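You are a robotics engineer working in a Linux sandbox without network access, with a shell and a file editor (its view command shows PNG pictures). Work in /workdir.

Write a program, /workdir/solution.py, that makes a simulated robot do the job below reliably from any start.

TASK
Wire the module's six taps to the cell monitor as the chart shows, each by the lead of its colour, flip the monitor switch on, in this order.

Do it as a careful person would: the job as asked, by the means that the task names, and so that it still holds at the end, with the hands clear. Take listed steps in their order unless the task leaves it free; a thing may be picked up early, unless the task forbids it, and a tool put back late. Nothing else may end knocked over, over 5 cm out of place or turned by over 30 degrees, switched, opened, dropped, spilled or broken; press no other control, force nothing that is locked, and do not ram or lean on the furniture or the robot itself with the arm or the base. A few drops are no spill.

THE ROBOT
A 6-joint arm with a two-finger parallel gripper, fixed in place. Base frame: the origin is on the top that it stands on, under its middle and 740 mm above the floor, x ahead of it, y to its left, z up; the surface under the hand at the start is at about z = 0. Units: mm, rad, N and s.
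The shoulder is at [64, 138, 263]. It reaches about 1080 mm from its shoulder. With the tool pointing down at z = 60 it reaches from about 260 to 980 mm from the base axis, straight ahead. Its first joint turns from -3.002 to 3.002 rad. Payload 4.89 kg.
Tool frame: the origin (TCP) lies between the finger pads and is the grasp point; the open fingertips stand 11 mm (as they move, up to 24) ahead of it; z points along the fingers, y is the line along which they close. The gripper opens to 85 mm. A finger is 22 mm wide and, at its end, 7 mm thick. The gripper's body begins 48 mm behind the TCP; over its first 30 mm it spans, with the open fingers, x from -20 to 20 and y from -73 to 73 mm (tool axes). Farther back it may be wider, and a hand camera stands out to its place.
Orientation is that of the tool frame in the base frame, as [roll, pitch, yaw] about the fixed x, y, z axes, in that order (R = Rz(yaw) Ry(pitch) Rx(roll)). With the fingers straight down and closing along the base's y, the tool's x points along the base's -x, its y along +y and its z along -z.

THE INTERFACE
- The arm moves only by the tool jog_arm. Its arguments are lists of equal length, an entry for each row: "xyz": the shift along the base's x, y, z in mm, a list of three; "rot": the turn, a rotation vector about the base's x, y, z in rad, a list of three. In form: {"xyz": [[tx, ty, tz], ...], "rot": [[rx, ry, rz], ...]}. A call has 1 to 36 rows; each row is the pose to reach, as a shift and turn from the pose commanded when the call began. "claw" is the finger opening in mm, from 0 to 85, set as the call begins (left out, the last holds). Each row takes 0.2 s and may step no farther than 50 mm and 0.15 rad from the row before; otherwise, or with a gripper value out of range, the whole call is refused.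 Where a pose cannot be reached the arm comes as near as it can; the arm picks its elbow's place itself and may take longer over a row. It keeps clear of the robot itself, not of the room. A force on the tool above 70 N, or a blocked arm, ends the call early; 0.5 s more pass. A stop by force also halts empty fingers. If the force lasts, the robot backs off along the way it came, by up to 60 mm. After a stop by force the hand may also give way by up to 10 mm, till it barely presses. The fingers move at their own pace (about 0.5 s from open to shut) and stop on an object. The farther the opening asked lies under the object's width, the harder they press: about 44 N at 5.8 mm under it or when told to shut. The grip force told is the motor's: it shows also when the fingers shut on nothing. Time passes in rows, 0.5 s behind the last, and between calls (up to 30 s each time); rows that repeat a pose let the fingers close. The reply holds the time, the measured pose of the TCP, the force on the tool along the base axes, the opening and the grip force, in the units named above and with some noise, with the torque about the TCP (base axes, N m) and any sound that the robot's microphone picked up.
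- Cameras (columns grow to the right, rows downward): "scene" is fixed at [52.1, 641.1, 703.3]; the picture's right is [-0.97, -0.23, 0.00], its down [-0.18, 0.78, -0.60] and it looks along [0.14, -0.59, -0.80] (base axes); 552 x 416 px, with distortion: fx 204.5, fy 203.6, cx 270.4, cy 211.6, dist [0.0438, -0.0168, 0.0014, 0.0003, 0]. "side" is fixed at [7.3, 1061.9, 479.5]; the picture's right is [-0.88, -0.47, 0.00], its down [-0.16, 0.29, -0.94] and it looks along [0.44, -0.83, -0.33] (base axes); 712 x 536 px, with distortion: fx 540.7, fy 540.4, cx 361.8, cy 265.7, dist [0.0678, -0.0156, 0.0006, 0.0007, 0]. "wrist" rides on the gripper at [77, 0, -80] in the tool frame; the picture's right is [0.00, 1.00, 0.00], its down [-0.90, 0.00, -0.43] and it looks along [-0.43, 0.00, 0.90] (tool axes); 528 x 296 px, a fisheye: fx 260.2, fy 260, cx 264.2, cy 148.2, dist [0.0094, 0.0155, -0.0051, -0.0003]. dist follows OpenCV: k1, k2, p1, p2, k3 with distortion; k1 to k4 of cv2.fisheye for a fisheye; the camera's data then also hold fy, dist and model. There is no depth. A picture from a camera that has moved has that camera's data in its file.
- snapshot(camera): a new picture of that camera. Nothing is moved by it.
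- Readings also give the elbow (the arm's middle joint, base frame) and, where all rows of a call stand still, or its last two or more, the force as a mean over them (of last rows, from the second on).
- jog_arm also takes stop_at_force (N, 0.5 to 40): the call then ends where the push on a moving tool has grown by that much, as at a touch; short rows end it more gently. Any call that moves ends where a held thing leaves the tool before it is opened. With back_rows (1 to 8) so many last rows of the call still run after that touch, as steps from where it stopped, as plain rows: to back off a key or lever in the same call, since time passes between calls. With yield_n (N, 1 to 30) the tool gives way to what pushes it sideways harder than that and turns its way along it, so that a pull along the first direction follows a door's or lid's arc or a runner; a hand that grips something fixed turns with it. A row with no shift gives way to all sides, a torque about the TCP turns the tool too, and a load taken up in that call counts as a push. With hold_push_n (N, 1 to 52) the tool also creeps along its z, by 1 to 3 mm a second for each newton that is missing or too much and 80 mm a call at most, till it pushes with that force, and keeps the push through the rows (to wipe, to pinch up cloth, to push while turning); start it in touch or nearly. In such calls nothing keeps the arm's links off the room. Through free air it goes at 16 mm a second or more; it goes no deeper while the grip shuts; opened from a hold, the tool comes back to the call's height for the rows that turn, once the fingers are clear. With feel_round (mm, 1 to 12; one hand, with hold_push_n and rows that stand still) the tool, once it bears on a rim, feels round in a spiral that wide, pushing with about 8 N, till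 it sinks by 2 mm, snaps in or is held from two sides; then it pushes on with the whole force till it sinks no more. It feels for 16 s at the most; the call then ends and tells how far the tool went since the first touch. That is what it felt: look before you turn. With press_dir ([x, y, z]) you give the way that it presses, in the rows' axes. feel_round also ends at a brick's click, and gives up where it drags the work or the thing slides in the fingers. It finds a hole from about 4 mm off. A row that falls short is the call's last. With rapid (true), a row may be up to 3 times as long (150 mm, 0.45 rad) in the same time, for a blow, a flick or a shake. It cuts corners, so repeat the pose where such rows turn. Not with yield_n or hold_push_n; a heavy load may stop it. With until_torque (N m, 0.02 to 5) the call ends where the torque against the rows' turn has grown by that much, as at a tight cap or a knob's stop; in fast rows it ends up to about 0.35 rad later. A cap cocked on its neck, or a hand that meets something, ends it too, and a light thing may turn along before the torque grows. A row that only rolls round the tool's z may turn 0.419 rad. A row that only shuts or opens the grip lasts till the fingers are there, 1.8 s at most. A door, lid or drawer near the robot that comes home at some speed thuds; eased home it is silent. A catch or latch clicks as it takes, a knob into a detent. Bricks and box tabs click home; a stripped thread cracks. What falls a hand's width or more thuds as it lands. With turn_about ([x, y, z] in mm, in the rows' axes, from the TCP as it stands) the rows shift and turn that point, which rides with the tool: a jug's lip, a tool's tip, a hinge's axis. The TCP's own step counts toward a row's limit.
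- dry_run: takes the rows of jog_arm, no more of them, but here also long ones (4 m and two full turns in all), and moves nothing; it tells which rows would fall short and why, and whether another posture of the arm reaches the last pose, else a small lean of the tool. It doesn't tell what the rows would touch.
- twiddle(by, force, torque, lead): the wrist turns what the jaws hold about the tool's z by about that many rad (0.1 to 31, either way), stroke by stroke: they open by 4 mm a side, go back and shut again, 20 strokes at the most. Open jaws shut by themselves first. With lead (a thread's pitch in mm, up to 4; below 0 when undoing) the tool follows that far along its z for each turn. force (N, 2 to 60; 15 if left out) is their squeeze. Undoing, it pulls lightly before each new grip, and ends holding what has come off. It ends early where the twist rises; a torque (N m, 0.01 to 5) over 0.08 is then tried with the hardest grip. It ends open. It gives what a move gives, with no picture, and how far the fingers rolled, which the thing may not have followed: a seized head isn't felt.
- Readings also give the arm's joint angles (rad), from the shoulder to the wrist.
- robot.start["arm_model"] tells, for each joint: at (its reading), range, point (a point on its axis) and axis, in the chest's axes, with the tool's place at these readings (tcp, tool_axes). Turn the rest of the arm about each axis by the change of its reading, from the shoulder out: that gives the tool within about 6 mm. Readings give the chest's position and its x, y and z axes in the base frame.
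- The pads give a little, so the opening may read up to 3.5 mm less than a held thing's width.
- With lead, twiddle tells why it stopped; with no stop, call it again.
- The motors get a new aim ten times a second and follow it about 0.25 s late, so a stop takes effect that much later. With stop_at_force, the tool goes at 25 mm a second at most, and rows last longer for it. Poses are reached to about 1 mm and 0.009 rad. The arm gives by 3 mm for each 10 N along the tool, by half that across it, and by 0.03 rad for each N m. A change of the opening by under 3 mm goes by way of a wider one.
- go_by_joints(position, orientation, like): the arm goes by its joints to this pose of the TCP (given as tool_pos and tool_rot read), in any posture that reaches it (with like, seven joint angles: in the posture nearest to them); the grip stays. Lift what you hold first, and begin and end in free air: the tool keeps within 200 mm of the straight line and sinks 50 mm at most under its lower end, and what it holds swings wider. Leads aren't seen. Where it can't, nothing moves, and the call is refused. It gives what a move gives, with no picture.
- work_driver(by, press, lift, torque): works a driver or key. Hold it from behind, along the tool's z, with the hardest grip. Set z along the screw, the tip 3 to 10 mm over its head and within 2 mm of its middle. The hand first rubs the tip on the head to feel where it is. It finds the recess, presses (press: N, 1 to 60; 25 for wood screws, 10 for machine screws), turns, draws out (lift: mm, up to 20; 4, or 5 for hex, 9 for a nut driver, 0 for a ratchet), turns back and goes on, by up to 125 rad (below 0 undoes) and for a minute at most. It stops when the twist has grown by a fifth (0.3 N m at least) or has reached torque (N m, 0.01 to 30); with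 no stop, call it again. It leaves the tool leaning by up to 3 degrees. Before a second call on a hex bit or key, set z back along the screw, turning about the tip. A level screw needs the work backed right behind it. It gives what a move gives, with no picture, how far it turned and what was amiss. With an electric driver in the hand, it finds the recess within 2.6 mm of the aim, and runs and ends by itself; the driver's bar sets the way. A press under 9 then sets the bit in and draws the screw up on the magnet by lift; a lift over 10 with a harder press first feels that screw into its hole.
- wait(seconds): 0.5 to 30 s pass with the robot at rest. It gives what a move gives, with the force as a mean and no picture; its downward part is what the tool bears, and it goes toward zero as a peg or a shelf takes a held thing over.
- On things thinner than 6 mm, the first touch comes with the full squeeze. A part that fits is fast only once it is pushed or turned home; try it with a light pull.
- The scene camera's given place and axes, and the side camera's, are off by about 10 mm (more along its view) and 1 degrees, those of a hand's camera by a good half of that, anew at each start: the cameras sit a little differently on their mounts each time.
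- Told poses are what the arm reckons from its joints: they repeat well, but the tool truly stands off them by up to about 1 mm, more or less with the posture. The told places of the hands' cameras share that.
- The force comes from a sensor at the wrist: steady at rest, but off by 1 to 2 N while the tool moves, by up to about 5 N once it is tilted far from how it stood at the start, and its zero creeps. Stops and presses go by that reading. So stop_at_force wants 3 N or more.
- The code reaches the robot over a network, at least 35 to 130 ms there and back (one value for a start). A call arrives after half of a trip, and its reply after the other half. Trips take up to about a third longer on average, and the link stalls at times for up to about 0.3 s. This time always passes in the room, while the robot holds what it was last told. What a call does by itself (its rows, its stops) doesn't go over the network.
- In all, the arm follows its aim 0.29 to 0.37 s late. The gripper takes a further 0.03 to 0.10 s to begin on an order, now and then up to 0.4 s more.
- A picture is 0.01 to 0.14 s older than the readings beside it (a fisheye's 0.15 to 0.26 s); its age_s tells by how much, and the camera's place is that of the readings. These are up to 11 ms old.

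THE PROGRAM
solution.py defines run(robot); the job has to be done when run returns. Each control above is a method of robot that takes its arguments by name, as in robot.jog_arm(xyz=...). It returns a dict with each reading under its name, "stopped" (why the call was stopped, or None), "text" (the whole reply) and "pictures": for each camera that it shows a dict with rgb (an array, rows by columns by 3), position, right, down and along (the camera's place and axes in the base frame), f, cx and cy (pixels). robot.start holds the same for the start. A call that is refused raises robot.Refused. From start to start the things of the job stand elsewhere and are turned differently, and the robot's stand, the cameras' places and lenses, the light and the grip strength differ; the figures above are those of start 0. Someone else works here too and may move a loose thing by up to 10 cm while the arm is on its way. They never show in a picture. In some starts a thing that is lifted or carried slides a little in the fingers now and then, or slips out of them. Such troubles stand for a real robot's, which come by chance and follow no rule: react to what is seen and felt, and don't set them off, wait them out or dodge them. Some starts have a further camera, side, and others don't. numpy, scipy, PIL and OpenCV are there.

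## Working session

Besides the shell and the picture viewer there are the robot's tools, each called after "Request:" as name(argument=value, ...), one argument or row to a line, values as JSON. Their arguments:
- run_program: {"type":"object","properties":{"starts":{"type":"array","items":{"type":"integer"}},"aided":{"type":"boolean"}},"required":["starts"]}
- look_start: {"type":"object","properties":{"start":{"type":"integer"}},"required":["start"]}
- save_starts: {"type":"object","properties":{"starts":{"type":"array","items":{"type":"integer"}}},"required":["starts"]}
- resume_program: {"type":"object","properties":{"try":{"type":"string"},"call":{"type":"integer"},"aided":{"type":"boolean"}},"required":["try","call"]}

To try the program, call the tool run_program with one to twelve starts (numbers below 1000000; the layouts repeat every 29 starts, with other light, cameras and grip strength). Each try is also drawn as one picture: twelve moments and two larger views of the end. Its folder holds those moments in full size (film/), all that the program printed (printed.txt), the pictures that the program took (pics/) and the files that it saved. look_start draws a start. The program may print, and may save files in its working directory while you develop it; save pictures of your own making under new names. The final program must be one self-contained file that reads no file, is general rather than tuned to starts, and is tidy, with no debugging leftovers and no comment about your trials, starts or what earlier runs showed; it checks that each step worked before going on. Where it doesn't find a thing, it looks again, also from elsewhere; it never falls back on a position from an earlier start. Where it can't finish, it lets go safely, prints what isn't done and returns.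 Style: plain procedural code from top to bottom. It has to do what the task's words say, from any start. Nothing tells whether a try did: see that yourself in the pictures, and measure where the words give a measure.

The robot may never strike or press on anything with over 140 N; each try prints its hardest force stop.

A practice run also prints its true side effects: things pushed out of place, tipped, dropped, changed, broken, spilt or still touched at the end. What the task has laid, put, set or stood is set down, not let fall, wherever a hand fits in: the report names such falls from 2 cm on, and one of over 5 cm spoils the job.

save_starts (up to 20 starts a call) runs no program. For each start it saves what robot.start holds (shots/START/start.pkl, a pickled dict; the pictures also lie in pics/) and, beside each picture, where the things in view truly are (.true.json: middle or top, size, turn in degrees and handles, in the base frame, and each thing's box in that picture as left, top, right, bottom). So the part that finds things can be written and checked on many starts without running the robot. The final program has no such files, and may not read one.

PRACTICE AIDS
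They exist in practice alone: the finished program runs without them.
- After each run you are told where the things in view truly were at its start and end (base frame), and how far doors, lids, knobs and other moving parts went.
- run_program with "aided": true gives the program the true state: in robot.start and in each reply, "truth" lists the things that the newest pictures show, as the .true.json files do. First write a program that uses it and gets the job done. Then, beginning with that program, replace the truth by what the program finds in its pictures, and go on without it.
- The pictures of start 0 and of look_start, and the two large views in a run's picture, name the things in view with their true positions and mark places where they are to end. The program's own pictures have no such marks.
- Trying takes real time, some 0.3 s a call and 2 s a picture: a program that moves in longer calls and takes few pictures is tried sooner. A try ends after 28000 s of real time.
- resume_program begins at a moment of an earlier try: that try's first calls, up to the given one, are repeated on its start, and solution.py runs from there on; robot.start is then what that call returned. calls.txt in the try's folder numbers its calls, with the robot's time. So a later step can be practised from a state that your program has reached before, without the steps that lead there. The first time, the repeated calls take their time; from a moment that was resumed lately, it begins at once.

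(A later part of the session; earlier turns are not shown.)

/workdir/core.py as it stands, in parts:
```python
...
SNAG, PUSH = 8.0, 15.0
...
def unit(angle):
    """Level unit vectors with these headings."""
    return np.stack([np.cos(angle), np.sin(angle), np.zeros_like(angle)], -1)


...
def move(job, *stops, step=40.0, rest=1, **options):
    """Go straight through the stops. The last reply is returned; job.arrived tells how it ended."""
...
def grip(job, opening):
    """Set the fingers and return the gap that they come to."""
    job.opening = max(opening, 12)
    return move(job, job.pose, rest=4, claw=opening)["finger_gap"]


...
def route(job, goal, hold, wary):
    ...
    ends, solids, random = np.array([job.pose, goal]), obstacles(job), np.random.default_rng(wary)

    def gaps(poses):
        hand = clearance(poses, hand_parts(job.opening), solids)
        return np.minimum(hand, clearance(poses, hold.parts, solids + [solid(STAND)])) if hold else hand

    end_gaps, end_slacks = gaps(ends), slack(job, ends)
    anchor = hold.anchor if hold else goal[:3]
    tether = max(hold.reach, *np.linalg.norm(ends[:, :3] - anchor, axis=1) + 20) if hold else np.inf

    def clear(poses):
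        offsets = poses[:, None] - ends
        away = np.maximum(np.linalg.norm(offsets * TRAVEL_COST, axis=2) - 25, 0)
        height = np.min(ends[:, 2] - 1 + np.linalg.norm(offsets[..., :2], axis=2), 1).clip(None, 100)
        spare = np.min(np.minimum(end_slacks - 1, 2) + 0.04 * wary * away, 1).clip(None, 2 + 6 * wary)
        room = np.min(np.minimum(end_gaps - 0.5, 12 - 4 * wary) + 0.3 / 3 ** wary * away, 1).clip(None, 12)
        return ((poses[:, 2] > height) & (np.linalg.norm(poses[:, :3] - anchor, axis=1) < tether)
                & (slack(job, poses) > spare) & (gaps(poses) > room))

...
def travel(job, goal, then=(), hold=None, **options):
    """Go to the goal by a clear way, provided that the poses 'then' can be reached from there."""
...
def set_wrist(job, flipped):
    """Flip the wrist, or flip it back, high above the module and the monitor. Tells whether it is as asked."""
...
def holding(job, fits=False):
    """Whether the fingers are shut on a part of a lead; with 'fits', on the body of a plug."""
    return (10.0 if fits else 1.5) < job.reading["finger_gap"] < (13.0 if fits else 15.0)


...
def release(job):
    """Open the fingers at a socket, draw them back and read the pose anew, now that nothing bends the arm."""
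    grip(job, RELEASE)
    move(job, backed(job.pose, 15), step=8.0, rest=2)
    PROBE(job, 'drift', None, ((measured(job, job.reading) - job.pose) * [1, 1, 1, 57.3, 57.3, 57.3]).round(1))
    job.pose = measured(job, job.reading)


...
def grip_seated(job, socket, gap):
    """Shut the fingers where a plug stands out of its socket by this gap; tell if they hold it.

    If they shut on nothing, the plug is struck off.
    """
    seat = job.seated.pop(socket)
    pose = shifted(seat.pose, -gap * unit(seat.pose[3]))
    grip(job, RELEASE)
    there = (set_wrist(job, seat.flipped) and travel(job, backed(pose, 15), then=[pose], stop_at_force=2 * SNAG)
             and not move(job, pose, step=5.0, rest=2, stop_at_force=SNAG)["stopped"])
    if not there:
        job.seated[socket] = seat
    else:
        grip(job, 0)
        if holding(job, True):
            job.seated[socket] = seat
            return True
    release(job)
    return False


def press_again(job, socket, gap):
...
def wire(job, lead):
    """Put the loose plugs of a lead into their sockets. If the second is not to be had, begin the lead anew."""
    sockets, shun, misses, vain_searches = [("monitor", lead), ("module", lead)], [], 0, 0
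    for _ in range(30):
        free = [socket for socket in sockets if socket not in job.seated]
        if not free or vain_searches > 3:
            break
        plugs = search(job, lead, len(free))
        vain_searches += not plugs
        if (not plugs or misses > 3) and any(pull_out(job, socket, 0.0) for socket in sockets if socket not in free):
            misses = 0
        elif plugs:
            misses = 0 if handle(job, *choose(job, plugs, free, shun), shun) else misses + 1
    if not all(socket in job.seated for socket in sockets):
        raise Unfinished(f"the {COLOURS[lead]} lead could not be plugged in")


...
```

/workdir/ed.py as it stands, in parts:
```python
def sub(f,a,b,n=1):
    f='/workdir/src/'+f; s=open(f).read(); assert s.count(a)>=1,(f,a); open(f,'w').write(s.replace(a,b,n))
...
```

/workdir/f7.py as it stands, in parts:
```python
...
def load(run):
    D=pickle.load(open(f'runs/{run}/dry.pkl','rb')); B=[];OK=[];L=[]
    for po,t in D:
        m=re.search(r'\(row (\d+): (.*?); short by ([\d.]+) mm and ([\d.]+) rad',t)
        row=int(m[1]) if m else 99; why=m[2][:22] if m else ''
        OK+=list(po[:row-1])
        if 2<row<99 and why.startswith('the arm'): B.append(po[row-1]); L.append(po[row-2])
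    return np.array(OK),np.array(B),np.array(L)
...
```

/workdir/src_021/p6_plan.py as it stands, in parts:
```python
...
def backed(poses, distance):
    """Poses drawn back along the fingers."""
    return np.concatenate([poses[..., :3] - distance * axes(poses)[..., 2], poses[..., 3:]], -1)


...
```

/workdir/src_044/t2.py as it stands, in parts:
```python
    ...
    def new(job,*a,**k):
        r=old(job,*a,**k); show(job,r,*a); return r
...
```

```bash
cd /workdir; for s in 180 183 197; do echo == $s; grep -v "worked\|ground\|drift\|contrast\|home\|take_up True\|drawn\|before" runs/044_start$s/log.txt | cut -c1-150 | awk '/plug_in.*False|FAULT|REGRIP|pull_out|take_up False|follow|no route|DONE|heard|stopped|FETCH|\[\] truth/' | head -50; done
```

```text
== 180
[66 96s]  FAULT fall ('monitor', 0)
[89 132s]  REGRIP ('monitor', 0) 0.0 False 16.0
[89 132s]  plug_in ('monitor', 0) False roll -22
[105 149s]    follow 0.81579286 [-3.   -5.38  0.14 -0.03] [0.3  0.2  0.11 0.06] False
[114 168s]  hover ([-27.1, 78.0, -47.9], 0.85, 'd', 22, 'ypr', [0.0, 45.0, -4.0], 'cost', 6.0, 'FETCH', '')
[118 173s]  take_up False gap 20.0
[131 201s]  hover ([-26.7, 78.2, -48.0], 0.83, 'd', 52, 'ypr', [-0.0, 45.0, 0.0], 'cost', 8.1, 'FETCH', '')
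[142 220s]  take_up False gap 20.0
[155 236s]    no route [-61.8 121.6 132.1] [56.11  1.52 -0.79  0.07]
[157 244s]  hover ([-26.6, 78.3, -47.9], 0.85, 'd', 22, 'ypr', [-180.0, -45.0, 8.0], 'cost', 8.2, 'FETCH', '')
[347 612s]  FAULT stuck ('module', 3)
[370 645s]  REGRIP ('module', 3) 0.0 False 16.0
[370 645s]  plug_in ('module', 3) False roll 0
[386 662s]    follow 0.81696606 [-3.   -5.38  0.14 -0.03] [ 0.12  0.08 -0.1  -0.19] False
[399 687s]  hover ([-28.5, 193.6, -41.3], 0.65, 'd', 52, 'ypr', [35.0, 0.0, 0.0], 'cost', 6.7, 'FETCH', '')
[409 705s]    no route [-215.4  318.2   -6.3] [62.5 -0.9  0.   0. ]
[411 707s]    no route [-164.5  353.3   -6.3] [62.5 -0.9  0.   0. ]
[413 709s]    no route [-195.3  327.1    8.7] [62.5  -0.63  0.    0.  ]
[415 711s]    no route [-174.4  342.1   -6.3] [62.5 -0.9  0.   0. ]
[417 712s]    no route [-191.5  314.1   23.7] [62.5  -0.37  0.    0.  ]
[419 714s]    no route [-184.3  330.8   -6.3] [62.5 -0.9  0.   0. ]
[421 716s]    no route [-200.9  321.5  -21.3] [62.5  -1.16  0.    0.  ]
[423 719s]    no route [-194.4  333.3  -36.3] [62.5  -1.42  0.    0.  ]
[425 720s]    no route [-184.5  344.6  -36.3] [62.5  -1.42  0.    0.  ]
[427 722s]    no route [-194.4  291.2   38.7] [62.5  -0.11  0.    0.  ]
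[468 784s] search orange [] truth 
[480 812s]  REGRIP ('monitor', 3) 0.0 True 11.6
[481 815s]     ['heard: pop']
[488 840s]  pull_out ('monitor', 3) True
[589 1048s]    no route [  11.1 -158.9   89.8] [680.     0.78   0.     0.  ]
[592 1048s]    no route [  11.1 -153.2   89.8] [663.45   0.78  -0.26   0.  ]
[595 1048s]    no route [ -55.6 -125.9   89.8] [680.     0.78   0.     0.  ]
[598 1048s]    no route [   7.6 -153.1   89.8] [662.99   0.78  -0.26  -0.26]
[601 1048s]    no route [  64.3 -195.1   89.8] [694.51   0.78   0.26   0.  ]
[688 1253s]  hover ([57.8, -165.6, -6.7], 0.82, 'd', 112, 'ypr', [-1.0, -12.0, 0.0], 'cost', 10.3, 'FETCH', '')
[769 1421s]    follow 0.81515425 [-3.   -5.38  0.14 -0.03] [-3.   -5.38  0.   -0.03] False
[792 1449s]  REGRIP ('module', 1) 0.0 True 11.6
[800 1472s]  REGRIP ('monitor', 2) 2.5 True 11.6
[818 1501s]     ['heard: click', 'stopped in row 27: the torque grew by the amount asked; the commanded pose is now the meas']
[818 1501s]    turn [ 0.5 -0.2 -0.1] F [ 0. -1. -0.] gap 12.0  -35.0 [-0.42, -0.23, 0.35] {'heard', 'pop', 'click'}
[823 1507s] DONE {'heard', 'pop', 'click'}
== 183
[60 90s]  FAULT fall ('monitor', 0)
[83 126s]  REGRIP ('monitor', 0) 0.0 False 16.0
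[83 126s]  plug_in ('monitor', 0) False roll -22
[99 142s]    follow 0.8211876 [ -1.23 -12.72   0.35   1.  ] [ 0.25  0.08 -0.17 -0.5 ] False
[112 158s]    no route [-62.3 126.2 -43.6] [56.11 -1.55  0.79 -0.07]
[115 171s]  hover ([-23.9, 85.7, -43.6], 0.87, 'd', 22, 'ypr', [0.0, 45.0, -8.0], 'cost', 6.7, 'FETCH', '')
[125 184s]    no route [-149.2  273.5    1.4] [54.32 -0.76  0.79  0.  ]
[316 535s]  FAULT stuck ('module', 3)
[339 567s]  REGRIP ('module', 3) 0.0 False 16.0
[339 567s]  plug_in ('module', 3) False roll 0
[355 584s]    follow 0.8230758 [ -1.23 -12.72   0.35   1.  ] [-0.02  0.45  0.25  0.04] False
[365 610s]  hover ([-37.7, 154.9, -75.0], 0.86, 'd', 52, 'ypr', [36.0, 35.0, 0.0], 'cost', 7.2, 'FETCH', '')
[374 636s]    no route [-234.6  321.7   -9. ] [58.95 -0.94  0.61  0.  ]
[397 673s]    no route [-149.   377.1    0. ] [95.   -0.79  0.    0.  ]
[419 718s]  plug_in ('module', 3) False roll 0
[441 756s]    follow 0.81894064 [ -1.23 -12.72   0.35   1.  ] [-0.19  0.11 -0.11 -0.28] False
[457 779s]  take_up False gap 19.6
[469 798s]  hover ([-161.8, 314.7, 75.1], 0.81, 'd', 52, 'ypr', [-30.0, 0.0, 0.0], 'cost', 9.2, 'FETCH', '')
[519 904s]  plug_in ('module', 3) False roll 0
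[541 943s]    follow 0.8233826 [ -1.23 -12.72   0.35   1.  ] [-0.29  0.14  0.25 -0.36] False
[575 1020s]  plug_in ('module', 3) False roll 0
[597 1062s]    follow 0.81795573 [ -1.23 -12.72   0.35   1.  ] [-0.2   0.15  0.15  0.04] False
[644 1168s]  plug_in ('module', 3) False roll 0
[666 1206s]    follow 0.82033515 [ -1.23 -12.72   0.35   1.  ] [-0.93  0.23  0.09  0.55] False
[724 1325s]    no route [  -9.2 -154.7   91.9] [680.     0.82   0.     0.  ]
[854 1621s]    follow 0.8209779 [ -1.23 -12.72   0.35   1.  ] [-0.15  0.48  0.05 -0.16] False
[869 1644s]     ['heard: click', 'stopped in row 27: the torque grew by the amount asked; the commanded pose is now the meas']
[869 1644s]    turn [-1.6  1.3  0.5] F [0. 1. 0.] gap 12.5  -36.0 [-0.06, 0.1, 0.29] {'heard', 'snap', 'click'}
[874 1650s] DONE {'heard', 'snap', 'click'}
== 197
[66 99s]  FAULT fall ('monitor', 0)
[89 135s]  REGRIP ('monitor', 0) 0.0 False 16.0
[89 135s]  plug_in ('monitor', 0) False roll -30
[105 152s]    follow 0.83582926 [ 3.3  -3.22  0.72  0.04] [ 0.14 -0.25  0.55 -0.67] False
[124 188s]  hover ([-32.0, 67.1, -55.9], 0.83, 'd', 10, 'ypr', [180.0, -45.0, 0.0], 'cost', 6.1, 'FETCH', 'FLIP')
[337 596s]  take_up False gap 20.0
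[371 649s]  plug_in ('module', 3) False roll 0
[373 653s]    no route [-119.5  343.2   88.8] [63.    0.76  0.05  0.  ]
[375 655s]    no route [-126.9  337.3  103.8] [63.    1.03  0.05  0.  ]
[377 656s]    no route [-125.5  344.1   73.8] [63.    0.5   0.05  0.  ]
[379 658s]    no route [-119.   330.6   73.8] [63.    0.5   0.05  0.  ]
[381 660s]    no route [-131.1  346.6   58.8] [63.    0.24  0.05  0.  ]
[383 662s]    no route [-134.8  343.5   88.8] [65.87  0.76  0.05 -0.31]
[385 664s]    no route [-107.7  346.9  118.8] [65.87  1.29  0.05  0.31]
[387 666s]    no route [-128.3  340.2  103.8] [65.87  1.03  0.05 -0.31]
[389 667s]    no route [-105.2  332.3   43.8] [65.87 -0.02  0.05  0.31]
[391 669s]    no route [-100.7  261.5 -106.2] [63.    3.64  0.05  0.  ]
[418 708s]    follow 0.83770525 [ 3.3  -3.22  0.72  0.04] [ 0.19  0.32  0.39 -0.64] False
[432 727s]  take_up False gap 20.0
[453 760s]  take_up False gap 26.0
[486 816s]  FAULT stuck ('module', 3)
[507 847s]  REGRIP ('module', 3) 4.0 True 11.5
[531 878s]    no route [  -5.7 -164.1   89.2] [680.     0.77   0.     0.  ]
[534 878s]    no route [  -5.7 -158.3   89.2] [663.45   0.77  -0.26   0.  ]
[629 1129s]  hover ([-173.6, 360.6, 109.0], 0.76, 'd', 67, 'ypr', [176.0, 0.0, 0.0], 'cost', 6.3, 'FETCH', '')
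[694 1240s]    follow 0.8384738 [ 3.3  -3.22  0.72  0.04] [-0.45  0.35  0.29 -0.47] False
[709 1264s]     ['heard: click', 'stopped in row 27: the torque grew by the amount asked; the commanded pose is now the meas']
[709 1264s]    turn [1.  0.3 0. ] F [ 0. -0.  0.] gap 12.8  -37.0 [-0.01, 0.03, 0.24] {'click', 'heard', 'snap'}
[714 1269s] DONE {'click', 'heard', 'snap'}
```

```bash
cd /workdir; sed -n '432,481p' runs/044_start178/calls.txt | awk '{printf "%s:%s:%s  ", $1,$2,substr($4,1,4)}'; echo; cat src/p5_plugs.py | sed -n 75,160p; python - <<'E'
import pickle, numpy as np
from PIL import Image, ImageDraw
S=pickle.load(open('runs/044_start178/shots.pkl','rb'))
sel=[s for s in S if 416<s['call']<526]
print([s['call'] for s in sel])
sel=[s for s in sel if s['call']>=420]
sel=sel[:1]+sel[4:]
W,H=396,222
im=Image.new('RGB',(W*4,H*((len(sel)+3)//4)))
for k,s in enumerate(sel):
    t=Image.fromarray(s['pic']['rgb']).resize((W,H)); ImageDraw.Draw(t).text((3,3),str(s['call']),fill=(255,255,0)); im.paste(t,(k%4*W,k//4*H))
im.save('v178.png')
E
```

```text
432:835.6:jog_  433:835.8:snap  434:836.4:dry_  435:838.9:jog_  436:839.0:snap  437:839.8:dry_  438:841.9:jog_  439:842.0:snap  440:842.9:dry_  441:844.8:jog_  442:844.9:snap  443:845.7:dry_  444:848.2:jog_  445:848.3:snap  446:849.2:dry_  447:851.5:jog_  448:851.6:snap  449:852.4:dry_  450:857.1:jog_  451:857.2:snap  452:858.1:dry_  453:860.0:jog_  454:860.1:snap  455:861.0:dry_  456:863.3:jog_  457:863.4:snap  458:864.4:dry_  459:866.3:jog_  460:866.4:snap  461:867.3:dry_  462:869.2:jog_  463:869.3:snap  464:870.2:dry_  465:874.5:jog_  466:874.6:snap  467:875.9:dry_  468:876.9:dry_  469:881.6:jog_  470:881.7:snap  471:884.0:jog_  472:884.6:dry_  473:912.9:jog_  474:914.5:jog_  475:916.0:jog_  476:917.5:jog_  477:918.2:dry_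  478:921.5:jog_  479:921.6:snap  480:923.2:dry_  481:927.3:jog_  
        ridges = cv2.morphologyEx(cv2.GaussianBlur(like, (0, 0), 1.2), cv2.MORPH_TOPHAT, np.ones((15, 15))) * seen
        inside = cv2.erode((leads == lead).astype(np.uint8), np.ones((4, 4)))
        inside &= cv2.blur(np.linalg.norm(slopes, axis=2), (15, 15)) > 0.025
        middles = (x + 1j * y + span * (1 + 1j))[::2, ::2][inside[::2, ::2] > 0][:30000]
        if not len(middles):
            continue
        headings = np.radians(np.arange(0, 360, 8))
        scores = np.array([outline_match(slopes, middles, np.full(len(middles), heading), SOFT) for heading in headings])
        while scores.max() > MATCH - 0.2:
            turn, spot = np.unravel_index(scores.argmax(), scores.shape)
            middle, heading = middles[spot], headings[turn]
            for size in (0.8, 0.25):
                right, down, turns = size * np.array(grid(*3 * [np.arange(-3, 4)]))
                best = outline_match(slopes, middle + right + 1j * down, heading + 0.04 * turns, 0.2).argmax()
                middle, heading = middle + right[best] + 1j * down[best], heading + 0.04 * turns[best]
            offsets = (middles - middle) * np.exp(-1j * heading)
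            scores[:, (abs(offsets.real + 5) < 25) & (abs(offsets.imag) < 9)] = 0
            match = outline_match(slopes, np.array([middle]), np.array([heading]), SOFT)[0]
            if match > MATCH:
                path = follow_cable(ridges, middle, heading) + np.r_[around - [span, span, 0], 0]
                overhang = 4.5 * abs((path[0, :3] - eye) @ unit(heading) / (eye[2] - around[2]))
                path[:, :3] -= overhang * unit(heading)
                sight = [eye, path[0, :3] - BODY / 2 * unit(heading)]
                plugs.append(SimpleNamespace(lead=lead, frame=path[0], path=path, match=match, eye=eye, sights=[sight]))
    return plugs


def roughness(job, points):
    """1 where the latest pictures show an edge or a cable, 0 where the ground is plain."""
    result = np.full(points.shape[:-1], 0.1)
    for corner, rough in job.grounds:
        values = sample(rough, points[..., :2] - corner)
        result = np.where(np.isfinite(values), values, result)
    return result


def look_for_plugs(job, around):
    """Take a picture, note the loose plugs in it and return them."""
    plugs = find_plugs(job, snapshot(job), np.r_[around[:2], MAT + RADIUS])
    job.loose = plugs + [old for old in job.loose if sum(plug.lead == old.lead for plug in plugs) < 2
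                         and all(np.linalg.norm(plug.frame[:2] - old.frame[:2]) > 15 for plug in plugs)]
    return plugs


def note_plug(job, lead, frame):
    """Remember where a plug is to be looked for."""
    job.loose.insert(0, SimpleNamespace(lead=lead, frame=np.r_[frame[:2], MAT + RADIUS, frame[3]]))


def seen_again(job, plug, around):
    """Take a picture and return the plug of the same lead that lies nearest to this one, or None."""
    mine = [seen for seen in look_for_plugs(job, around) if seen.lead == plug.lead]
    seen = min(mine, key=lambda seen: np.linalg.norm(seen.frame[:2] - plug.frame[:2]), default=None)
    if seen and np.linalg.norm(seen.frame[:2] - plug.frame[:2]) < 10:
        seen.sights += plug.sights
    return seen


def ground_under(plug):
    """The height of what a plug lies on, from where the lines of sight to it come nearest to each other."""
    eyes, middles = np.swapaxes(plug.sights, 0, 1)
    slopes = (middles - eyes) / (eyes - middles)[:, 2:]
    apart, slant = ((values - values.mean(0)) @ spin(plug.frame[3]) * [1, 2, 0] for values in (middles, slopes))
    return MAT + np.sum(apart * slant) / (np.sum(slant ** 2) + 0.014)


def search(job, lead, wanted):
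    """Look where the lead was last seen, then all round, till that many of its loose plugs show."""
    monitor = job.panels["monitor"]
    set_wrist(job, False)
    last = [plug.frame[:3] - 15 * unit(plug.frame[3]) for plug in job.loose if plug.lead == lead][:2]
    spots = place(monitor, *np.transpose(SEARCH_SPOTS), MAT + RADIUS)
    if last:
        spots = np.r_[[np.mean(last, 0)], spots[np.argsort(np.linalg.norm(spots - last[0], axis=1))]]
    for spot in spots:
        side = np.sign(local(monitor, spot)[1] - MODULE_Y / 2)
        if not go_to_view(job, spot, monitor[3] - side * np.pi / 3, 250):
            continue
        plugs = [plug for plug in look_for_plugs(job, spot) if plug.lead == lead]
        if 0 < len(plugs) < wanted and go_to_view(job, plugs[0].frame[:3], plugs[0].frame[3], 290):
            plugs = [plug for plug in look_for_plugs(job, plugs[0].frame) if plug.lead == lead]
        if plugs:
            return sorted(plugs, key=lambda plug: -plug.match)[:wanted]
    return []


[421, 424, 427, 430, 433, 436, 439, 442, 445, 448, 451, 454, 457, 460, 463, 466, 470, 479, 482, 503, 506, 510, 525]
```

View /workdir/v178.png

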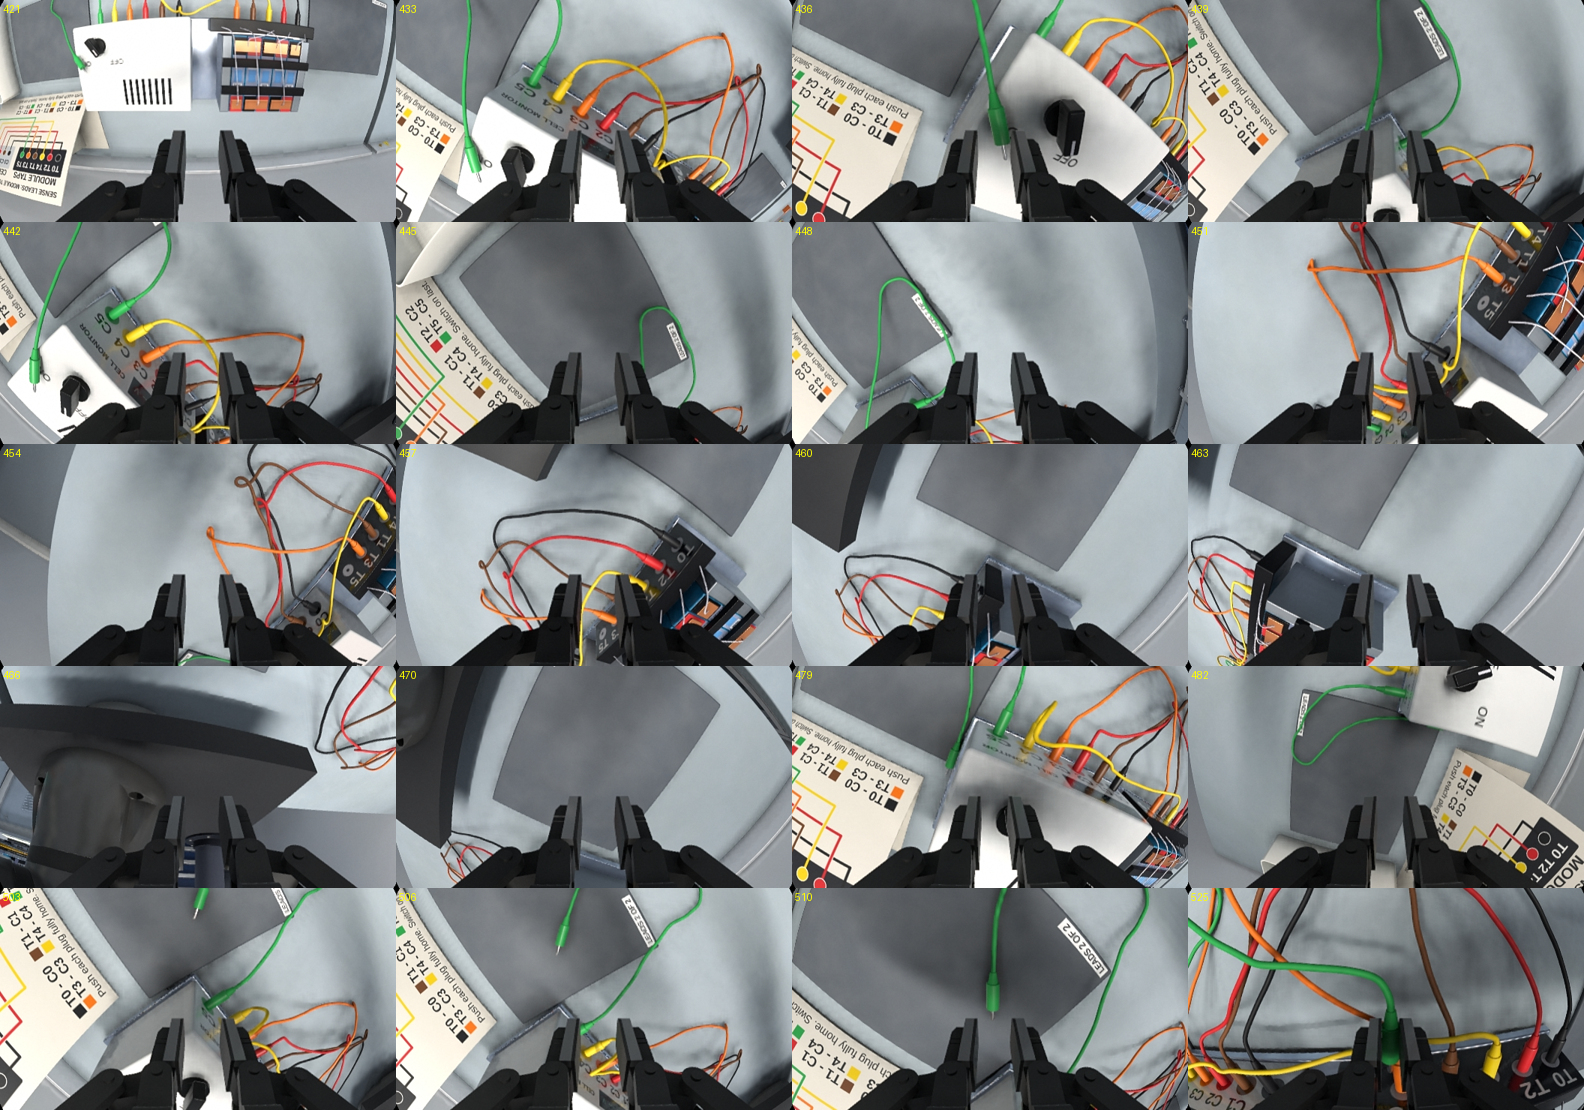

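```bash
cd /workdir; awk -F'[][ ]' '$2>=395 && $2<=425' runs/044_start183/log.txt | cut -c1-130 | awk 'NR<=14'; echo ...; awk -F'[][ ]' '$2>=655 && $2<=700' runs/044_start183/log.txt | cut -c1-130 | head -20; echo == 197; awk -F'[][ ]' '$2>=340 && $2<=372' runs/044_start197/log.txt | cut -c1-130 | head -24; cat src/p3_see.py | tail -30; python - <<'E'
import pickle, numpy as np
from PIL import Image, ImageDraw
sel=[]
for r,lo,hi in ((183,395,680),(197,340,372)):
    S=pickle.load(open(f'runs/044_start{r}/shots.pkl','rb'))
    sel+=[s for s in S if lo<s['call']<hi and s['tag']]
W,H=528,296
im=Image.new('RGB',(W*3,H*((len(sel)+2)//3)))
for k,s in enumerate(sel):
    t=Image.fromarray(s['pic']['rgb']).resize((W,H)); ImageDraw.Draw(t).text((3,3),str(s['call']),fill=(255,255,0)); im.paste(t,(k%3*W,k//3*H))
im.save('v183.png')
E
```

```text
[395 670s]  take_up True gap 11.2
[397 673s]    no route [-149.   377.1    0. ] [95.   -0.79  0.    0.  ]
[397 673s]    drawn [-181.95  274.99   82.3 ] -2.2099916862947
[402 680s]    before [-18.6  -0.4  -0.8] F [-0.  0. -1.] gap 11.2 
[403 682s]    pushed [-13.2   0.6  -0.3] F [-2.  0. -1.] gap 11.2 
[404 693s]    felt [-9.9  2.6  3.9] F [-1. -0.  0.] gap 11.2 
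[406 696s]    worked [-9.   1.5  3.6] F [-18.   1.   6.] gap 11.2 
[407 698s]    worked [-8.9  1.5  3.1] F [-19.  -1.  10.] gap 11.2 
[408 699s]    worked [-8.7  1.9  2.1] F [-17.  -2.  12.] gap 11.2 
[409 701s]    worked [-8.5  1.7 -0.6] F [-19.  -0.  11.] gap 11.2 
[410 703s]    worked [-6.9  1.4 -3.7] F [-18.  -0.   8.] gap 11.2 
[411 704s]    worked [-6.5  1.5 -6.2] F [-18.  -1.   6.] gap 11.2 
[412 706s]    worked [-6.4  1.5 -6.1] F [-16.   0.   1.] gap 11.2 
[413 708s]    worked [-6.2  1.5 -5.8] F [-18.  -1.  -4.] gap 11.2 
...
[666 1206s]    follow 0.82033515 [ -1.23 -12.72   0.35   1.  ] [-0.93  0.23  0.09  0.55] False
[672 1212s] search orange [([-146.5, 319.7, 6.8], 0.9)] truth 
[676 1218s]  hover ([-150.6, 317.4, 3.7], 0.85, 'd', 22, 'ypr', [0.0, 0.0, 0.0], 'cost', 12.7, '', '')
[678 1224s]    ground 1.5 1.6
[679 1225s]    ground 1.5 1.6
[684 1233s]  take_up True gap 11.2
[686 1239s]    drawn [-149.01  377.12   95.  ] 0.0
[691 1246s]    before [-18.8   0.2   0.3] F [ 0.  0. -0.] gap 11.2 
[692 1248s]    pushed [-15.2  -0.1  -0.9] F [-2.  1. -0.] gap 11.2 
[693 1265s]    felt [-11.1  -0.7   4.4] F [-11.   2.   8.] gap 11.2 
[695 1283s]    felt [-9.   5.5  6.4] F [ -6. -13.  -3.] gap 11.6 
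[697 1286s]    worked [-9.5  2.1  6.1] F [-19. -14.   3.] gap 11.6 
[698 1288s]    worked [-9.   1.9  5.4] F [-18. -13.   8.] gap 11.6 
[699 1289s]    worked [-9.3  1.9  4.6] F [-20. -13.   9.] gap 11.6 
[700 1291s]    worked [-7.4  2.   0.1] F [-16. -13.   3.] gap 11.6 
== 197
[350 615s] search orange [([-124.1, 170.3, 107.2], 0.65)] truth 
[364 635s]  hover ([-121.7, 165.4, 115.8], 0.65, 'd', 22, 'ypr', [-12.0, 3.0, 0.0], 'cost', 8.1, '', 'FLIP')
[366 641s]    ground 3.2 2.1
[367 642s]    ground 3.2 2.1
[371 649s]  take_up True gap 2.5
[371 649s]    drawn [-112.39  146.87   57.16] 0.2055656485213283
[371 649s]  plug_in ('module', 3) False roll 0
    pixels = pixels.astype(np.float32)
    return cv2.remap(image.astype(np.float32), pixels[..., 0], pixels[..., 1], cv2.INTER_LINEAR,
                     borderValue=(border,) * 3)


def hidden(job, eye, points):
    """Which points lie behind or inside the things on the bench or the robot's stand."""
    result = np.zeros(np.broadcast_shapes(np.shape(eye), points.shape)[:-1], bool)
    for middle, frame, half in obstacles(job) + [solid(STAND)]:
        start, way = (eye - middle) @ frame, (points - eye) @ frame + 1e-9
        near, far = (-start - np.sign(way) * half) / way, (-start + np.sign(way) * half) / way
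        result |= (near.max(-1) < np.minimum(far.min(-1), 1)) & (far.min(-1) > 0)
    return result


def go_to_view(job, target, yaw, height, tries=4):
    """Bring the hand's camera over the target, heading as near to this yaw as the arm allows."""
    turn, pitch, roll, farther = grid(np.radians(np.arange(-180, 181, 15)), np.radians([0, -15, 15, -30, 30]),
                                      np.radians([0, -12, 12, -25, 25]), [0, 50, 110])
    sight = CAMERA + (height + farther)[:, None] * [-0.17, 0.0, 0.985]
    poses = poses_with(target, sight, yaw + turn, pitch, roll)
    cost = 0.5 * abs(turn) + 3 * abs(pitch) + 3 * abs(roll) + farther / 100
    good = (slack(job, poses) > 5) & (poses[:, 2] > 75)
    good &= ~hidden(job, poses[:, :3] + axes(poses) @ CAMERA, target + [0, 0, 6])
    poses, cost = poses[good], cost[good]
    poses = poses[np.argsort(cost)]
    poses = poses[clearance(poses, hand_parts(job.opening), obstacles(job)) > 15]
    return any(travel(job, pose) for pose in poses[:3 * tries:3])
```

View /workdir/v183.png

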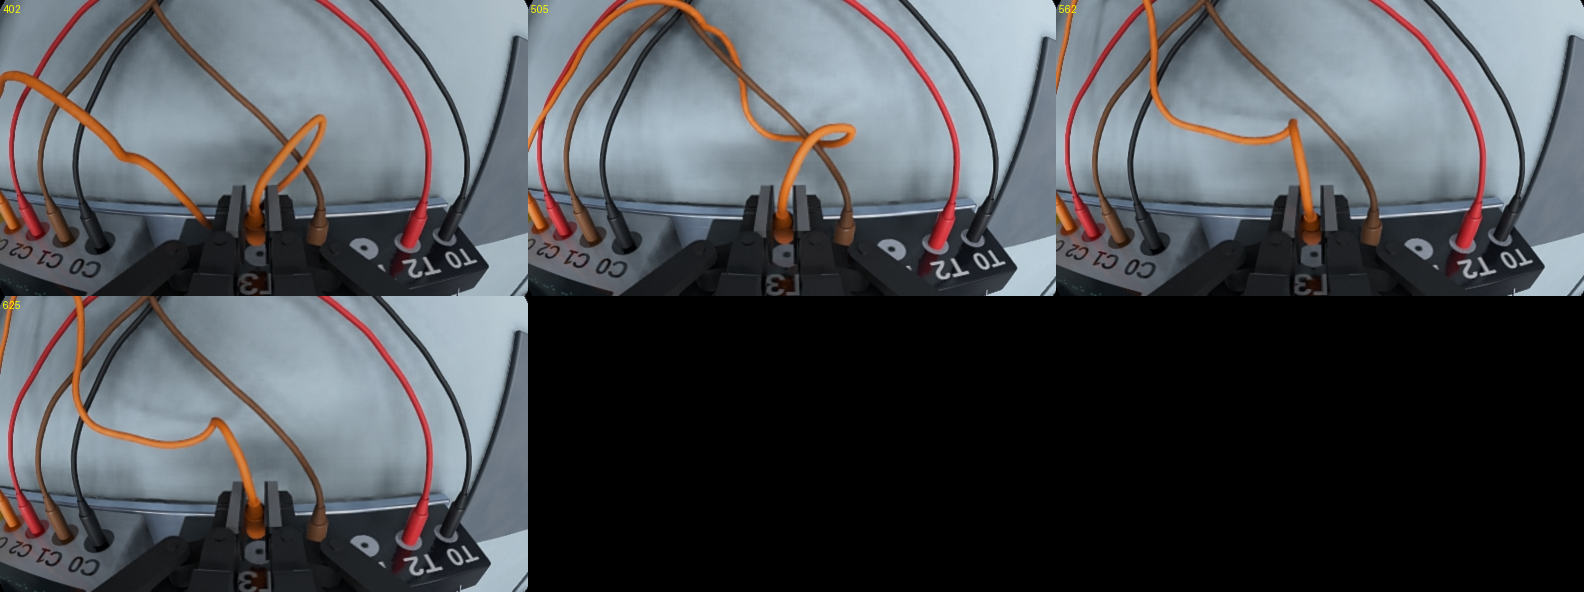

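```bash
cd /workdir; cp -r src src_044b; python - <<'E'
from ed import *
sub(M,'''    tether = max(hold.reach, *np.linalg.norm(ends[:, :3] - anchor, axis=1) + 20) if hold else np.inf
''','''    tether = max(hold.reach, *np.linalg.norm(ends[:, :3] - anchor, axis=1) + 20) if hold else np.inf
    above_cables = 100 if hold or wary else np.clip(ends[:, 2].max() - 20, 100, 150)
''')
sub(M,".clip(None, 100)\n",".clip(None, above_cables)\n")
sub(L,'''    there = (set_wrist(job, seat.flipped) and travel(job, backed(pose, 15), then=[pose], stop_at_force=2 * SNAG)
             and not move(job, pose, step=5.0, rest=2, stop_at_force=SNAG)["stopped"])
    if not there:
        job.seated[socket] = seat
    else:
        grip(job, 0)
        if holding(job, True):
            job.seated[socket] = seat
            return True
    release(job)
    return False
''','''    there = (set_wrist(job, seat.flipped) and travel(job, backed(pose, 15), then=[pose], stop_at_force=2 * SNAG)
             and not move(job, pose, step=5.0, rest=2, stop_at_force=SNAG)["stopped"])
    if there:
        grip(job, 0)
    held = there and holding(job, True)
    if not held:
        release(job)
    if not there:
        travel(job, backed(job.pose, 70))
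    if held or not there:
        job.seated[socket] = seat
    return held
''')
sub(L,"    for _ in range(30):\n        free","    for _ in range(22):\n        free")
E
cat > final.sh <<'E'
#!/bin/sh
cd /workdir; cat src/p[1-8]_*.py | grep -v "PROBE" | sed 's/    ahead, was = unit(seat\[3\]), job.pose/    ahead = unit(seat[3])/' > final.py
E
chmod +x final.sh; ./final.sh; wc final.py; awk 'length>120{print FILENAME": "FNR": "length}' final.py; python - <<'E'
import ast,builtins
src=open('/workdir/final.py').read(); t=ast.parse(src)
glob=set()
for n in t.body:
    if isinstance(n,(ast.FunctionDef,ast.ClassDef)): glob.add(n.name)
    elif isinstance(n,ast.Assign): glob|={x.id for x in ast.walk(n) if isinstance(x,ast.Name) and isinstance(x.ctx,ast.Store)}
    elif isinstance(n,(ast.Import,ast.ImportFrom)): glob|={a.asname or a.name for a in n.names}
loads={x.id for x in ast.walk(t) if isinstance(x,ast.Name) and isinstance(x.ctx,ast.Load)}
print('unused globals',glob-loads)
for f in t.body:
    if isinstance(f,ast.FunctionDef):
        st={x.id for x in ast.walk(f) if isinstance(x,ast.Name) and isinstance(x.ctx,ast.Store)}|{a.arg for a in ast.walk(f) if isinstance(a,ast.arg)}|{g.name for g in ast.walk(f) if isinstance(g,(ast.FunctionDef,ast.ExceptHandler)) and g is not f and g.name}
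        ld={x.id for x in ast.walk(f) if isinstance(x,ast.Name) and isinstance(x.ctx,ast.Load)}
        if st-ld-{'_'}: print(f.name,'unused',st-ld-{'_'})
        u=ld-st-glob-set(dir(builtins))
        if u: print(f.name,'UNDEFINED',u)
E
cat src/p3_see.py | head -34; cat src/p6_plan.py; sed -n 1,75p src/p5_plugs.py; nproc
```

```text
 1388  9056 70707 final.py
final.py: 187: 124
final.py: 710: 121
final.py: 819: 125
final.py: 837: 135
final.py: 838: 125
final.py: 880: 121
final.py: 981: 123
final.py: 1283: 121
unused globals {'run'}
# ---------------------------------------------------------------- pictures

def snapshot(job):
    return job.robot.snapshot(camera="wrist")["pictures"]["wrist"]


def camera(picture, mount):
    """The camera's place and axes, corrected by the shift and turn of its mount."""
    frame = np.array([picture["right"], picture["down"], picture["along"]]).T
    return picture["position"] + frame @ mount[:3], frame @ Rotation.from_rotvec(mount[3:]).as_matrix()


def project(picture, mount, points):
    """Pixels of these points; those behind the camera come to lie far outside the picture."""
    position, frame = camera(picture, mount)
    x, y, z = np.moveaxis((points - position) @ frame, -1, 0)
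    k, r = picture.get("dist", np.zeros(5)), np.hypot(x, y) + 1e-9
    angle = np.arctan2(r, z)
    if picture.get("model") == "fisheye":
        scale = angle * np.polyval([k[3], k[2], k[1], k[0], 1], angle ** 2) / r
        u, v = x * scale, y * scale
    else:
        x, y = x / np.maximum(z, 1), y / np.maximum(z, 1)
        square = x * x + y * y
        scale = np.polyval([k[4], k[1], k[0], 1], square)
        u = x * scale + 2 * k[2] * x * y + k[3] * (square + 2 * x * x)
        v = y * scale + k[2] * (square + 2 * y * y) + 2 * k[3] * x * y
    pixels = np.stack([picture["cx"] + picture["f"] * u, picture["cy"] + picture.get("fy", picture["f"]) * v], -1)
    return np.where(angle[..., None] < 1.1, pixels, -1e4)


def sample(image, pixels, border=np.nan):
    """An image's values at a two-dimensional array of pixels."""
    pixels = pixels.astype(np.float32)
# ---------------------------------------------------------------- planning how to hold a plug

def lowest(pitch, roll, opening, tip=TIP):
    """How far the lowest corner of the fingertips lies below the TCP."""
    return (11 * abs(np.sin(pitch)) + tip * np.cos(pitch)) * np.cos(roll) + (opening / 2 + 7) * abs(np.sin(roll))


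def grip_point(pitch, roll, opening, radius):
    """The point of the tool on the axis of a lying plug or cable, with the fingertips just off the ground."""
    x = np.clip(22 * np.sin(pitch), -6, 6)
    below = (lowest(pitch, roll, opening) + 0.12 * radius - radius) / np.cos(roll)
    return np.stack([x, x * 0, (below - x * np.sin(pitch)) / np.cos(pitch)], -1)


def along_plug(pitch):
    """The way that a held plug points, in the tool's axes."""
    return np.stack([-np.cos(pitch), pitch * 0, np.sin(pitch)], -1)


def on_lead(plug, depth):
    """The frames of the lead at these distances behind a plug's front."""
    return np.stack([np.interp(depth / CABLE_STEP, np.arange(len(values)), values) for values in plug.path.T], -1)


def seat_poses(job, socket, front, pitch):
    """For each hold, given by the tool's point at the plug's front: poses with the plug home, and their costs."""
    home = socket_frame(job, socket)
    hold, roll = grid(np.arange(len(pitch)), np.radians(np.arange(-44, 53, 2)))
    poses = poses_with(home[:3], front[hold], home[3], pitch[hold], roll)
    before = shifted(poses, -(PIN + STANDOFF) * unit(home[3]))
    spare = np.min([slack(job, poses), slack(job, before), slack(job, backed(poses, 15)), slack(job, backed(before, 15))], 0)
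    gap = clearance(poses, hand_parts(RELEASE), obstacles(job))
    cost = (3 * abs(roll) + np.interp(gap, [-1.5, 0, 2, 5], [20, 9, 3, 0], left=np.inf)
            + np.interp(spare, [-3, 0, 4, 12], [20, 6, 1.5, 0], left=np.inf))
    return poses.reshape(len(pitch), -1, 6), cost.reshape(len(pitch), -1)


def ranked_grasps(job, plug, shun, pitches, depths, costs, skews, half_turns, rise):
    """The clear ways to take up a lead, best first. Each hold has a pitch, a depth behind the front and a cost."""
    hold, skew, roll, half_turns = grid(np.flatnonzero(np.isfinite(costs)), np.radians(skews),
                                        np.radians([0, -4, 4, -8, 8]), half_turns)
    if not len(hold):
        return []
    pitch, depth, facing = pitches[hold], depths[hold], job.panels["monitor"][3]
    radius, opening = np.where(depth > BODY, CABLE_RADIUS, RADIUS), 20 + 28 * abs(skew)
    spots, point = on_lead(plug, depth), grip_point(pitch, roll, opening, radius)
    turn = wrap(spots[:, 3] - facing) + skew + np.pi * half_turns
    poses = poses_with(spots[:, :3] - np.outer(RADIUS - radius, [0, 0, 1]), point, facing + turn, pitch, roll)
    spare = np.min([slack(job, shifted(poses, [0, 0, -MAT])), slack(job, backed(poses, rise / 2)), slack(job, backed(poses, rise))], 0)
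    cost = costs[hold] + abs(turn) + 4 * abs(pitch) + 8 * abs(skew) + 20 * abs(roll) + np.interp(spare, [0, 4, 8], [6, 2, 0])
    cost += (depth <= BODY) * (abs(skew) * (10 * abs(pitch) + 2 * np.maximum(depth - 22, 0)) + 30 * job.fumbled)
    for pose in shun:
        cost += 8 * ((np.linalg.norm(poses[:, :3] - pose[:3], axis=1) < 8) & (abs(poses[:, 3] - pose[3]) < 0.15))
    bite = 0.88 * radius - (opening / 2 + 7) * abs(np.sin(roll))
    order = np.flatnonzero((spare > 0) & (bite > 0.45 * radius) & ((abs(turn) < 3.6) | (rise < HOVER)))
    order = order[np.argsort(cost[order])][:4000]
    others = [plug_solid(other.frame) for other in job.loose if np.linalg.norm(other.frame[:2] - plug.frame[:2]) > 9]
    for width in np.unique(opening[order]):
        some = order[opening[order] == width]
        cost[some] += np.interp(clearance(poses[some], hand_parts(width), obstacles(job)), [0, 1, 5], [1e3, 4, 0])
        cost[some] += 1e3 * (clearance(shifted(poses[some], [0, 0, -MAT]), hand_parts(width), [solid(STAND)]) < 1)
        cost[some] += np.interp(clearance(poses[some], hand_parts(width)[:1], others), [-4, 0, 3], [12, 3, 0])
        x, y = grid(np.arange(-10, 11, 2), np.outer([-1, 1], width / 2 + np.array([1, 3, 5, 7])))
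        tips = poses[some, None, :3] + np.c_[x, y, x * 0 + TIP] @ axes(poses[some]).transpose(0, 2, 1)
        cost[some] += 15 * roughness(job, tips).mean(1)
    return [SimpleNamespace(pose=poses[k], point=point[k], depth=depth[k], radius=radius[k], opening=opening[k],
                            cost=cost[k], trouble=cost[k] - costs[hold[k]], sense=-1 if half_turns[k] % 2 else 1,
                            fits=rise == HOVER, rise=rise, flipped=job.flipped)
            for k in order[np.argsort(cost[order])][:24:2] if cost[k] < 500]


def fitting_grasps(job, plug, socket, shun):
    """Ways to take up a plug by which it can go straight into the socket."""
    pitches, depths = grid(np.radians([-30, -20, -10, -4, -2, 0, 3, 7, 12, 18]), [13, 16, 19, 22, 24, 26])
    fronts = grip_point(pitches, 0.0, 20, RADIUS) + depths[:, None] * along_plug(pitches)
    costs = seat_poses(job, socket, fronts, pitches)[1].min(1)
    costs += np.interp(depths, [13, 16, 22, 24, 26], [0.3, 0, 0.6, 1.2, 3])
    return ranked_grasps(job, plug, shun, pitches, depths, costs, [0, -12, 12, -25, 25], [-2, 0, 2], HOVER)


def fetching_grasps(job, plug, shun):
    """Ways to take up a plug, by its body or by its cable, so as to lay it in a better place."""
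    depths = np.r_[10, 16, 22, np.arange(52, CABLE_STEP * len(plug.path) - 15, 15)]
    pitches, depths = grid(np.radians([-45, -35, -25, -12, 0, 12, 25, 35, 45]), depths)
    costs = np.where(depths > BODY, 2 + depths / 25, 0)
    return ranked_grasps(job, plug, shun, pitches, depths, costs, [0, -20, 20, -40, 40], range(-2, 3), 30.0)


def best_posture(job, planner, *details):
    """A planner's grasps for the posture of the wrist that has the best one; flipping counts against it."""
    options = [planner(in_posture(job, flipped), *details) for flipped in {False, job.landing is None}]
    return min(options, key=lambda grasps: grasps[0].cost + 4 * (grasps[0].flipped != job.flipped) if grasps else np.inf)


def resting_places(job, hold):
    """Poses that lay the held plug on plain ground where it is easy to take up, best first, with its frames."""
    steps, turns = np.arange(-180.0, 181.0, 15.0), np.radians(np.arange(-150, 151, 15))
    x, y, turn = grid(steps, steps, turns)
    fronts, solids, facing = place(hold.origin, x, y, MAT + RADIUS), obstacles(job), job.panels["monitor"][3]
    heading = facing + wrap(hold.yaw + turn + (hold.sense < 0) * np.pi - facing)
    easy, plain = np.zeros(len(x), bool), in_posture(job, False)
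    for pitch in np.radians([0, 15]):
        later = poses_with(fronts, grip_point(pitch, 0.0, 20, RADIUS) + 22 * along_plug(pitch), heading, pitch, 0.0)
        some = np.flatnonzero((np.minimum(slack(plain, later), slack(plain, backed(later, HOVER))) > 2) & ~easy)
        easy[some] = clearance(later[some], hand_parts(20), solids) > 5
    easy = easy.reshape(len(steps), len(steps), len(turns))
    margin = distance_transform_edt(easy, (15, 15, 8)) - distance_transform_edt(~easy, (15, 15, 8))
    cost = (np.hypot(x, y) / 40 + np.maximum(x, 0) / 8 * (not hold.fits) + abs(turn) + abs(heading - facing)
            + np.interp(margin.ravel(), [-300, -8, 8, 45], [150, 20, 10, 0]))
    trail = hold.origin[:3] - fronts + hold.depth * unit(heading)
    cost += max(hold.depth - 60, 0) / 5 * abs(wrap(np.arctan2(trail[:, 1], trail[:, 0]) - heading))
    near = np.flatnonzero(np.linalg.norm(fronts - hold.depth * unit(heading) - hold.anchor, axis=1) < hold.reach)
    pick, roll = grid(near[np.argsort(cost[near])][:4000], np.radians([0, -18, 18, -35, 35]))
    fronts, heading, cost = fronts[pick], heading[pick], cost[pick] + 6 * abs(roll)
    poses = poses_with(fronts, hold.front, hold.yaw + turn[pick], hold.pitch, roll)
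    poses[:, 2] = MAT + lowest(hold.pitch, roll, 22)
    order = np.flatnonzero(np.minimum(slack(job, poses), slack(job, backed(poses, 30))) > 2)
    order = order[clearance(poses[order], hand_parts(24) + hold.parts, solids) > 5]
    if not len(order):
        return []
    along, aside = grid(np.arange(-45.0, 16.0, 3.0), np.arange(-18.0, 19.0, 3.0))
    ground = (fronts[order, None] + along[:, None] * unit(heading[order])[:, None]
              + aside[:, None] * unit(heading[order] + np.pi / 2)[:, None])
    order = order[np.argsort(cost[order] + 40 * roughness(job, ground).mean(1))]
    return [(poses[k], np.r_[fronts[k], heading[k]]) for k in order[:30:3]]


# ---------------------------------------------------------------- finding the plugs

def balanced(picture):
    """The picture with the cast of the light taken out, going by the grey bench and mats."""
    grey = np.median(picture["rgb"][:len(picture["rgb"]) // 2], (0, 1)) + 1.0
    return (picture["rgb"] * grey.mean() / grey).astype(np.float32)


def lead_of(image):
    """For each pixel, the number of the lead that has its colour; what is grey counts as black."""
    hue, saturation, value = np.moveaxis(cv2.cvtColor(image, cv2.COLOR_RGB2HSV), -1, 0)
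    hue = (hue + 60) % 360 - 60
    return np.select([(saturation < 0.25) | (saturation * value < 14), abs(hue + 3) < 13,
                      (abs(hue - 22) < 12) & (saturation < 0.65), abs(hue - 22) < 12, abs(hue - 50) < 16,
                      abs(hue - 130) < 40], [0, 2, 1, 3, 4, 5], -1)


def likeness(image, lead):
    """A grey image that is the brighter, the more a pixel is like this lead."""
    hue, _, value = np.moveaxis(cv2.cvtColor(image, cv2.COLOR_RGB2HSV), -1, 0)
    if lead == 0:
        return -np.log(value + 4)
    tint = image @ np.cos(np.radians(HUES[lead] - np.array([0, 120, 240]))) / (image.mean(-1) + 20)
    return tint * np.exp(-(wrap(np.radians(hue - HUES[lead])) / 0.5) ** 4)


def behind_fingers(job, points):
    x, y, z = np.moveaxis((points - job.pose[:3]) @ axes(job.pose) - CAMERA, -1, 0)
    return (-x > 0.6 * z) & ((abs(y) > (job.opening / 2 - 1) / 105 * z) | (-x > 1.2 * z))


def outline_match(slopes, middles, headings, soft):
    """How well an image's slopes point into a plug's outline. Places and slopes are complex numbers."""
    turn = np.exp(1j * headings)[:, None]
    spots = middles[:, None] + turn * (OUTLINE[:, 0] + BODY / 2)
    slope = sample(slopes, np.dstack([spots.real, spots.imag]), 0) @ [1, 1j]
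    inward = (slope / turn / OUTLINE[:, 1]).real / np.hypot(abs(slope), soft)
    parts = inward.reshape(len(middles), -1, 6).mean(2)
    return (parts.mean(1) + parts.min(1)) / 2


def follow_cable(ridges, middle, heading):
    """Places and headings at even steps from a plug's front back along its cable, as far as that shows."""
    places = list(middle + np.exp(1j * heading) * (BODY / 2 - np.arange(0, BODY + CONE + 1, CABLE_STEP)))
    headings, strengths = [heading] * len(places), []
    while len(places) * CABLE_STEP < CABLE_REACH:
        turns = headings[-1] + np.radians(np.arange(-18, 19, 3))
        ahead = places[-1] - np.exp(1j * turns)[:, None] * [4, 8, 12, 16]
        scores = sample(ridges, np.dstack([ahead.real, ahead.imag]), 0).mean(1)
        strengths.append(scores.max())
        if scores.max() < 0.3 * np.median(strengths):
            break
        headings.append(turns[scores.argmax()])
        places.append(places[-1] - CABLE_STEP * np.exp(1j * headings[-1]))
    return np.c_[np.real(places), np.imag(places), np.zeros(len(places)), headings]


def find_plugs(job, picture, around, span=200):
    """The plugs that a new picture shows near a point and at its height: their lead, frame, cable and match."""
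    eye = camera(picture, job.mount)[0]
    x, y = np.meshgrid(*2 * [np.arange(-span, span + 1.0)])
    points = around + np.dstack([x, y, x * 0])
    plane = sample(balanced(picture), project(picture, job.mount, points))
    seen = np.isfinite(plane).all(-1) & (np.linalg.norm(points - eye, axis=2) < 1.7 * (eye[2] - around[2]))
    seen &= ~behind_fingers(job, points) & ~hidden(job, eye, points)
    plane = cv2.GaussianBlur(np.nan_to_num(plane), (5, 5), 0.8)
    seen = cv2.erode(seen.astype(np.uint8), np.ones((5, 5)))
    leads = np.where(seen, lead_of(cv2.blur(plane, (3, 3))), -1)
    rough = np.linalg.norm(np.gradient(np.log(plane + 20), axis=(0, 1)), axis=0).max(-1) > 0.06
    job.grounds = job.grounds[-7:] + [(around[:2] - span, np.where(seen, rough, np.nan))]
    plugs = []
    for lead in range(6):
        like = likeness(plane, lead)
        slopes = np.dstack(np.gradient(like)[::-1]) * seen[..., None]
        ridges = cv2.morphologyEx(cv2.GaussianBlur(like, (0, 0), 1.2), cv2.MORPH_TOPHAT, np.ones((15, 15))) * seen
2Traceback (most recent call last):
  File "<stdin>", line 7, in <module>
  File "/workdir/ed.py", line 2, in sub
    f='/workdir/src/'+f; s=open(f).read(); assert s.count(a)>=1,(f,a); open(f,'w').write(s.replace(a,b,n))
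                                                  ^^^^^^^^^^^^^
AssertionError: ('/workdir/src/p6_plan.py', '    there = (set_wrist(job, seat.flipped) and travel(job, backed(pose, 15), then=[pose], stop_at_force=2 * SNAG)\n             and not move(job, pose, step=5.0, rest=2, stop_at_force=SNAG)["stopped"])\n    if not there:\n        job.seated[socket] = seat\n    else:\n        grip(job, 0)\n        if holding(job, True):\n            job.seated[socket] = seat\n            return True\n    release(job)\n    return False\n')
```

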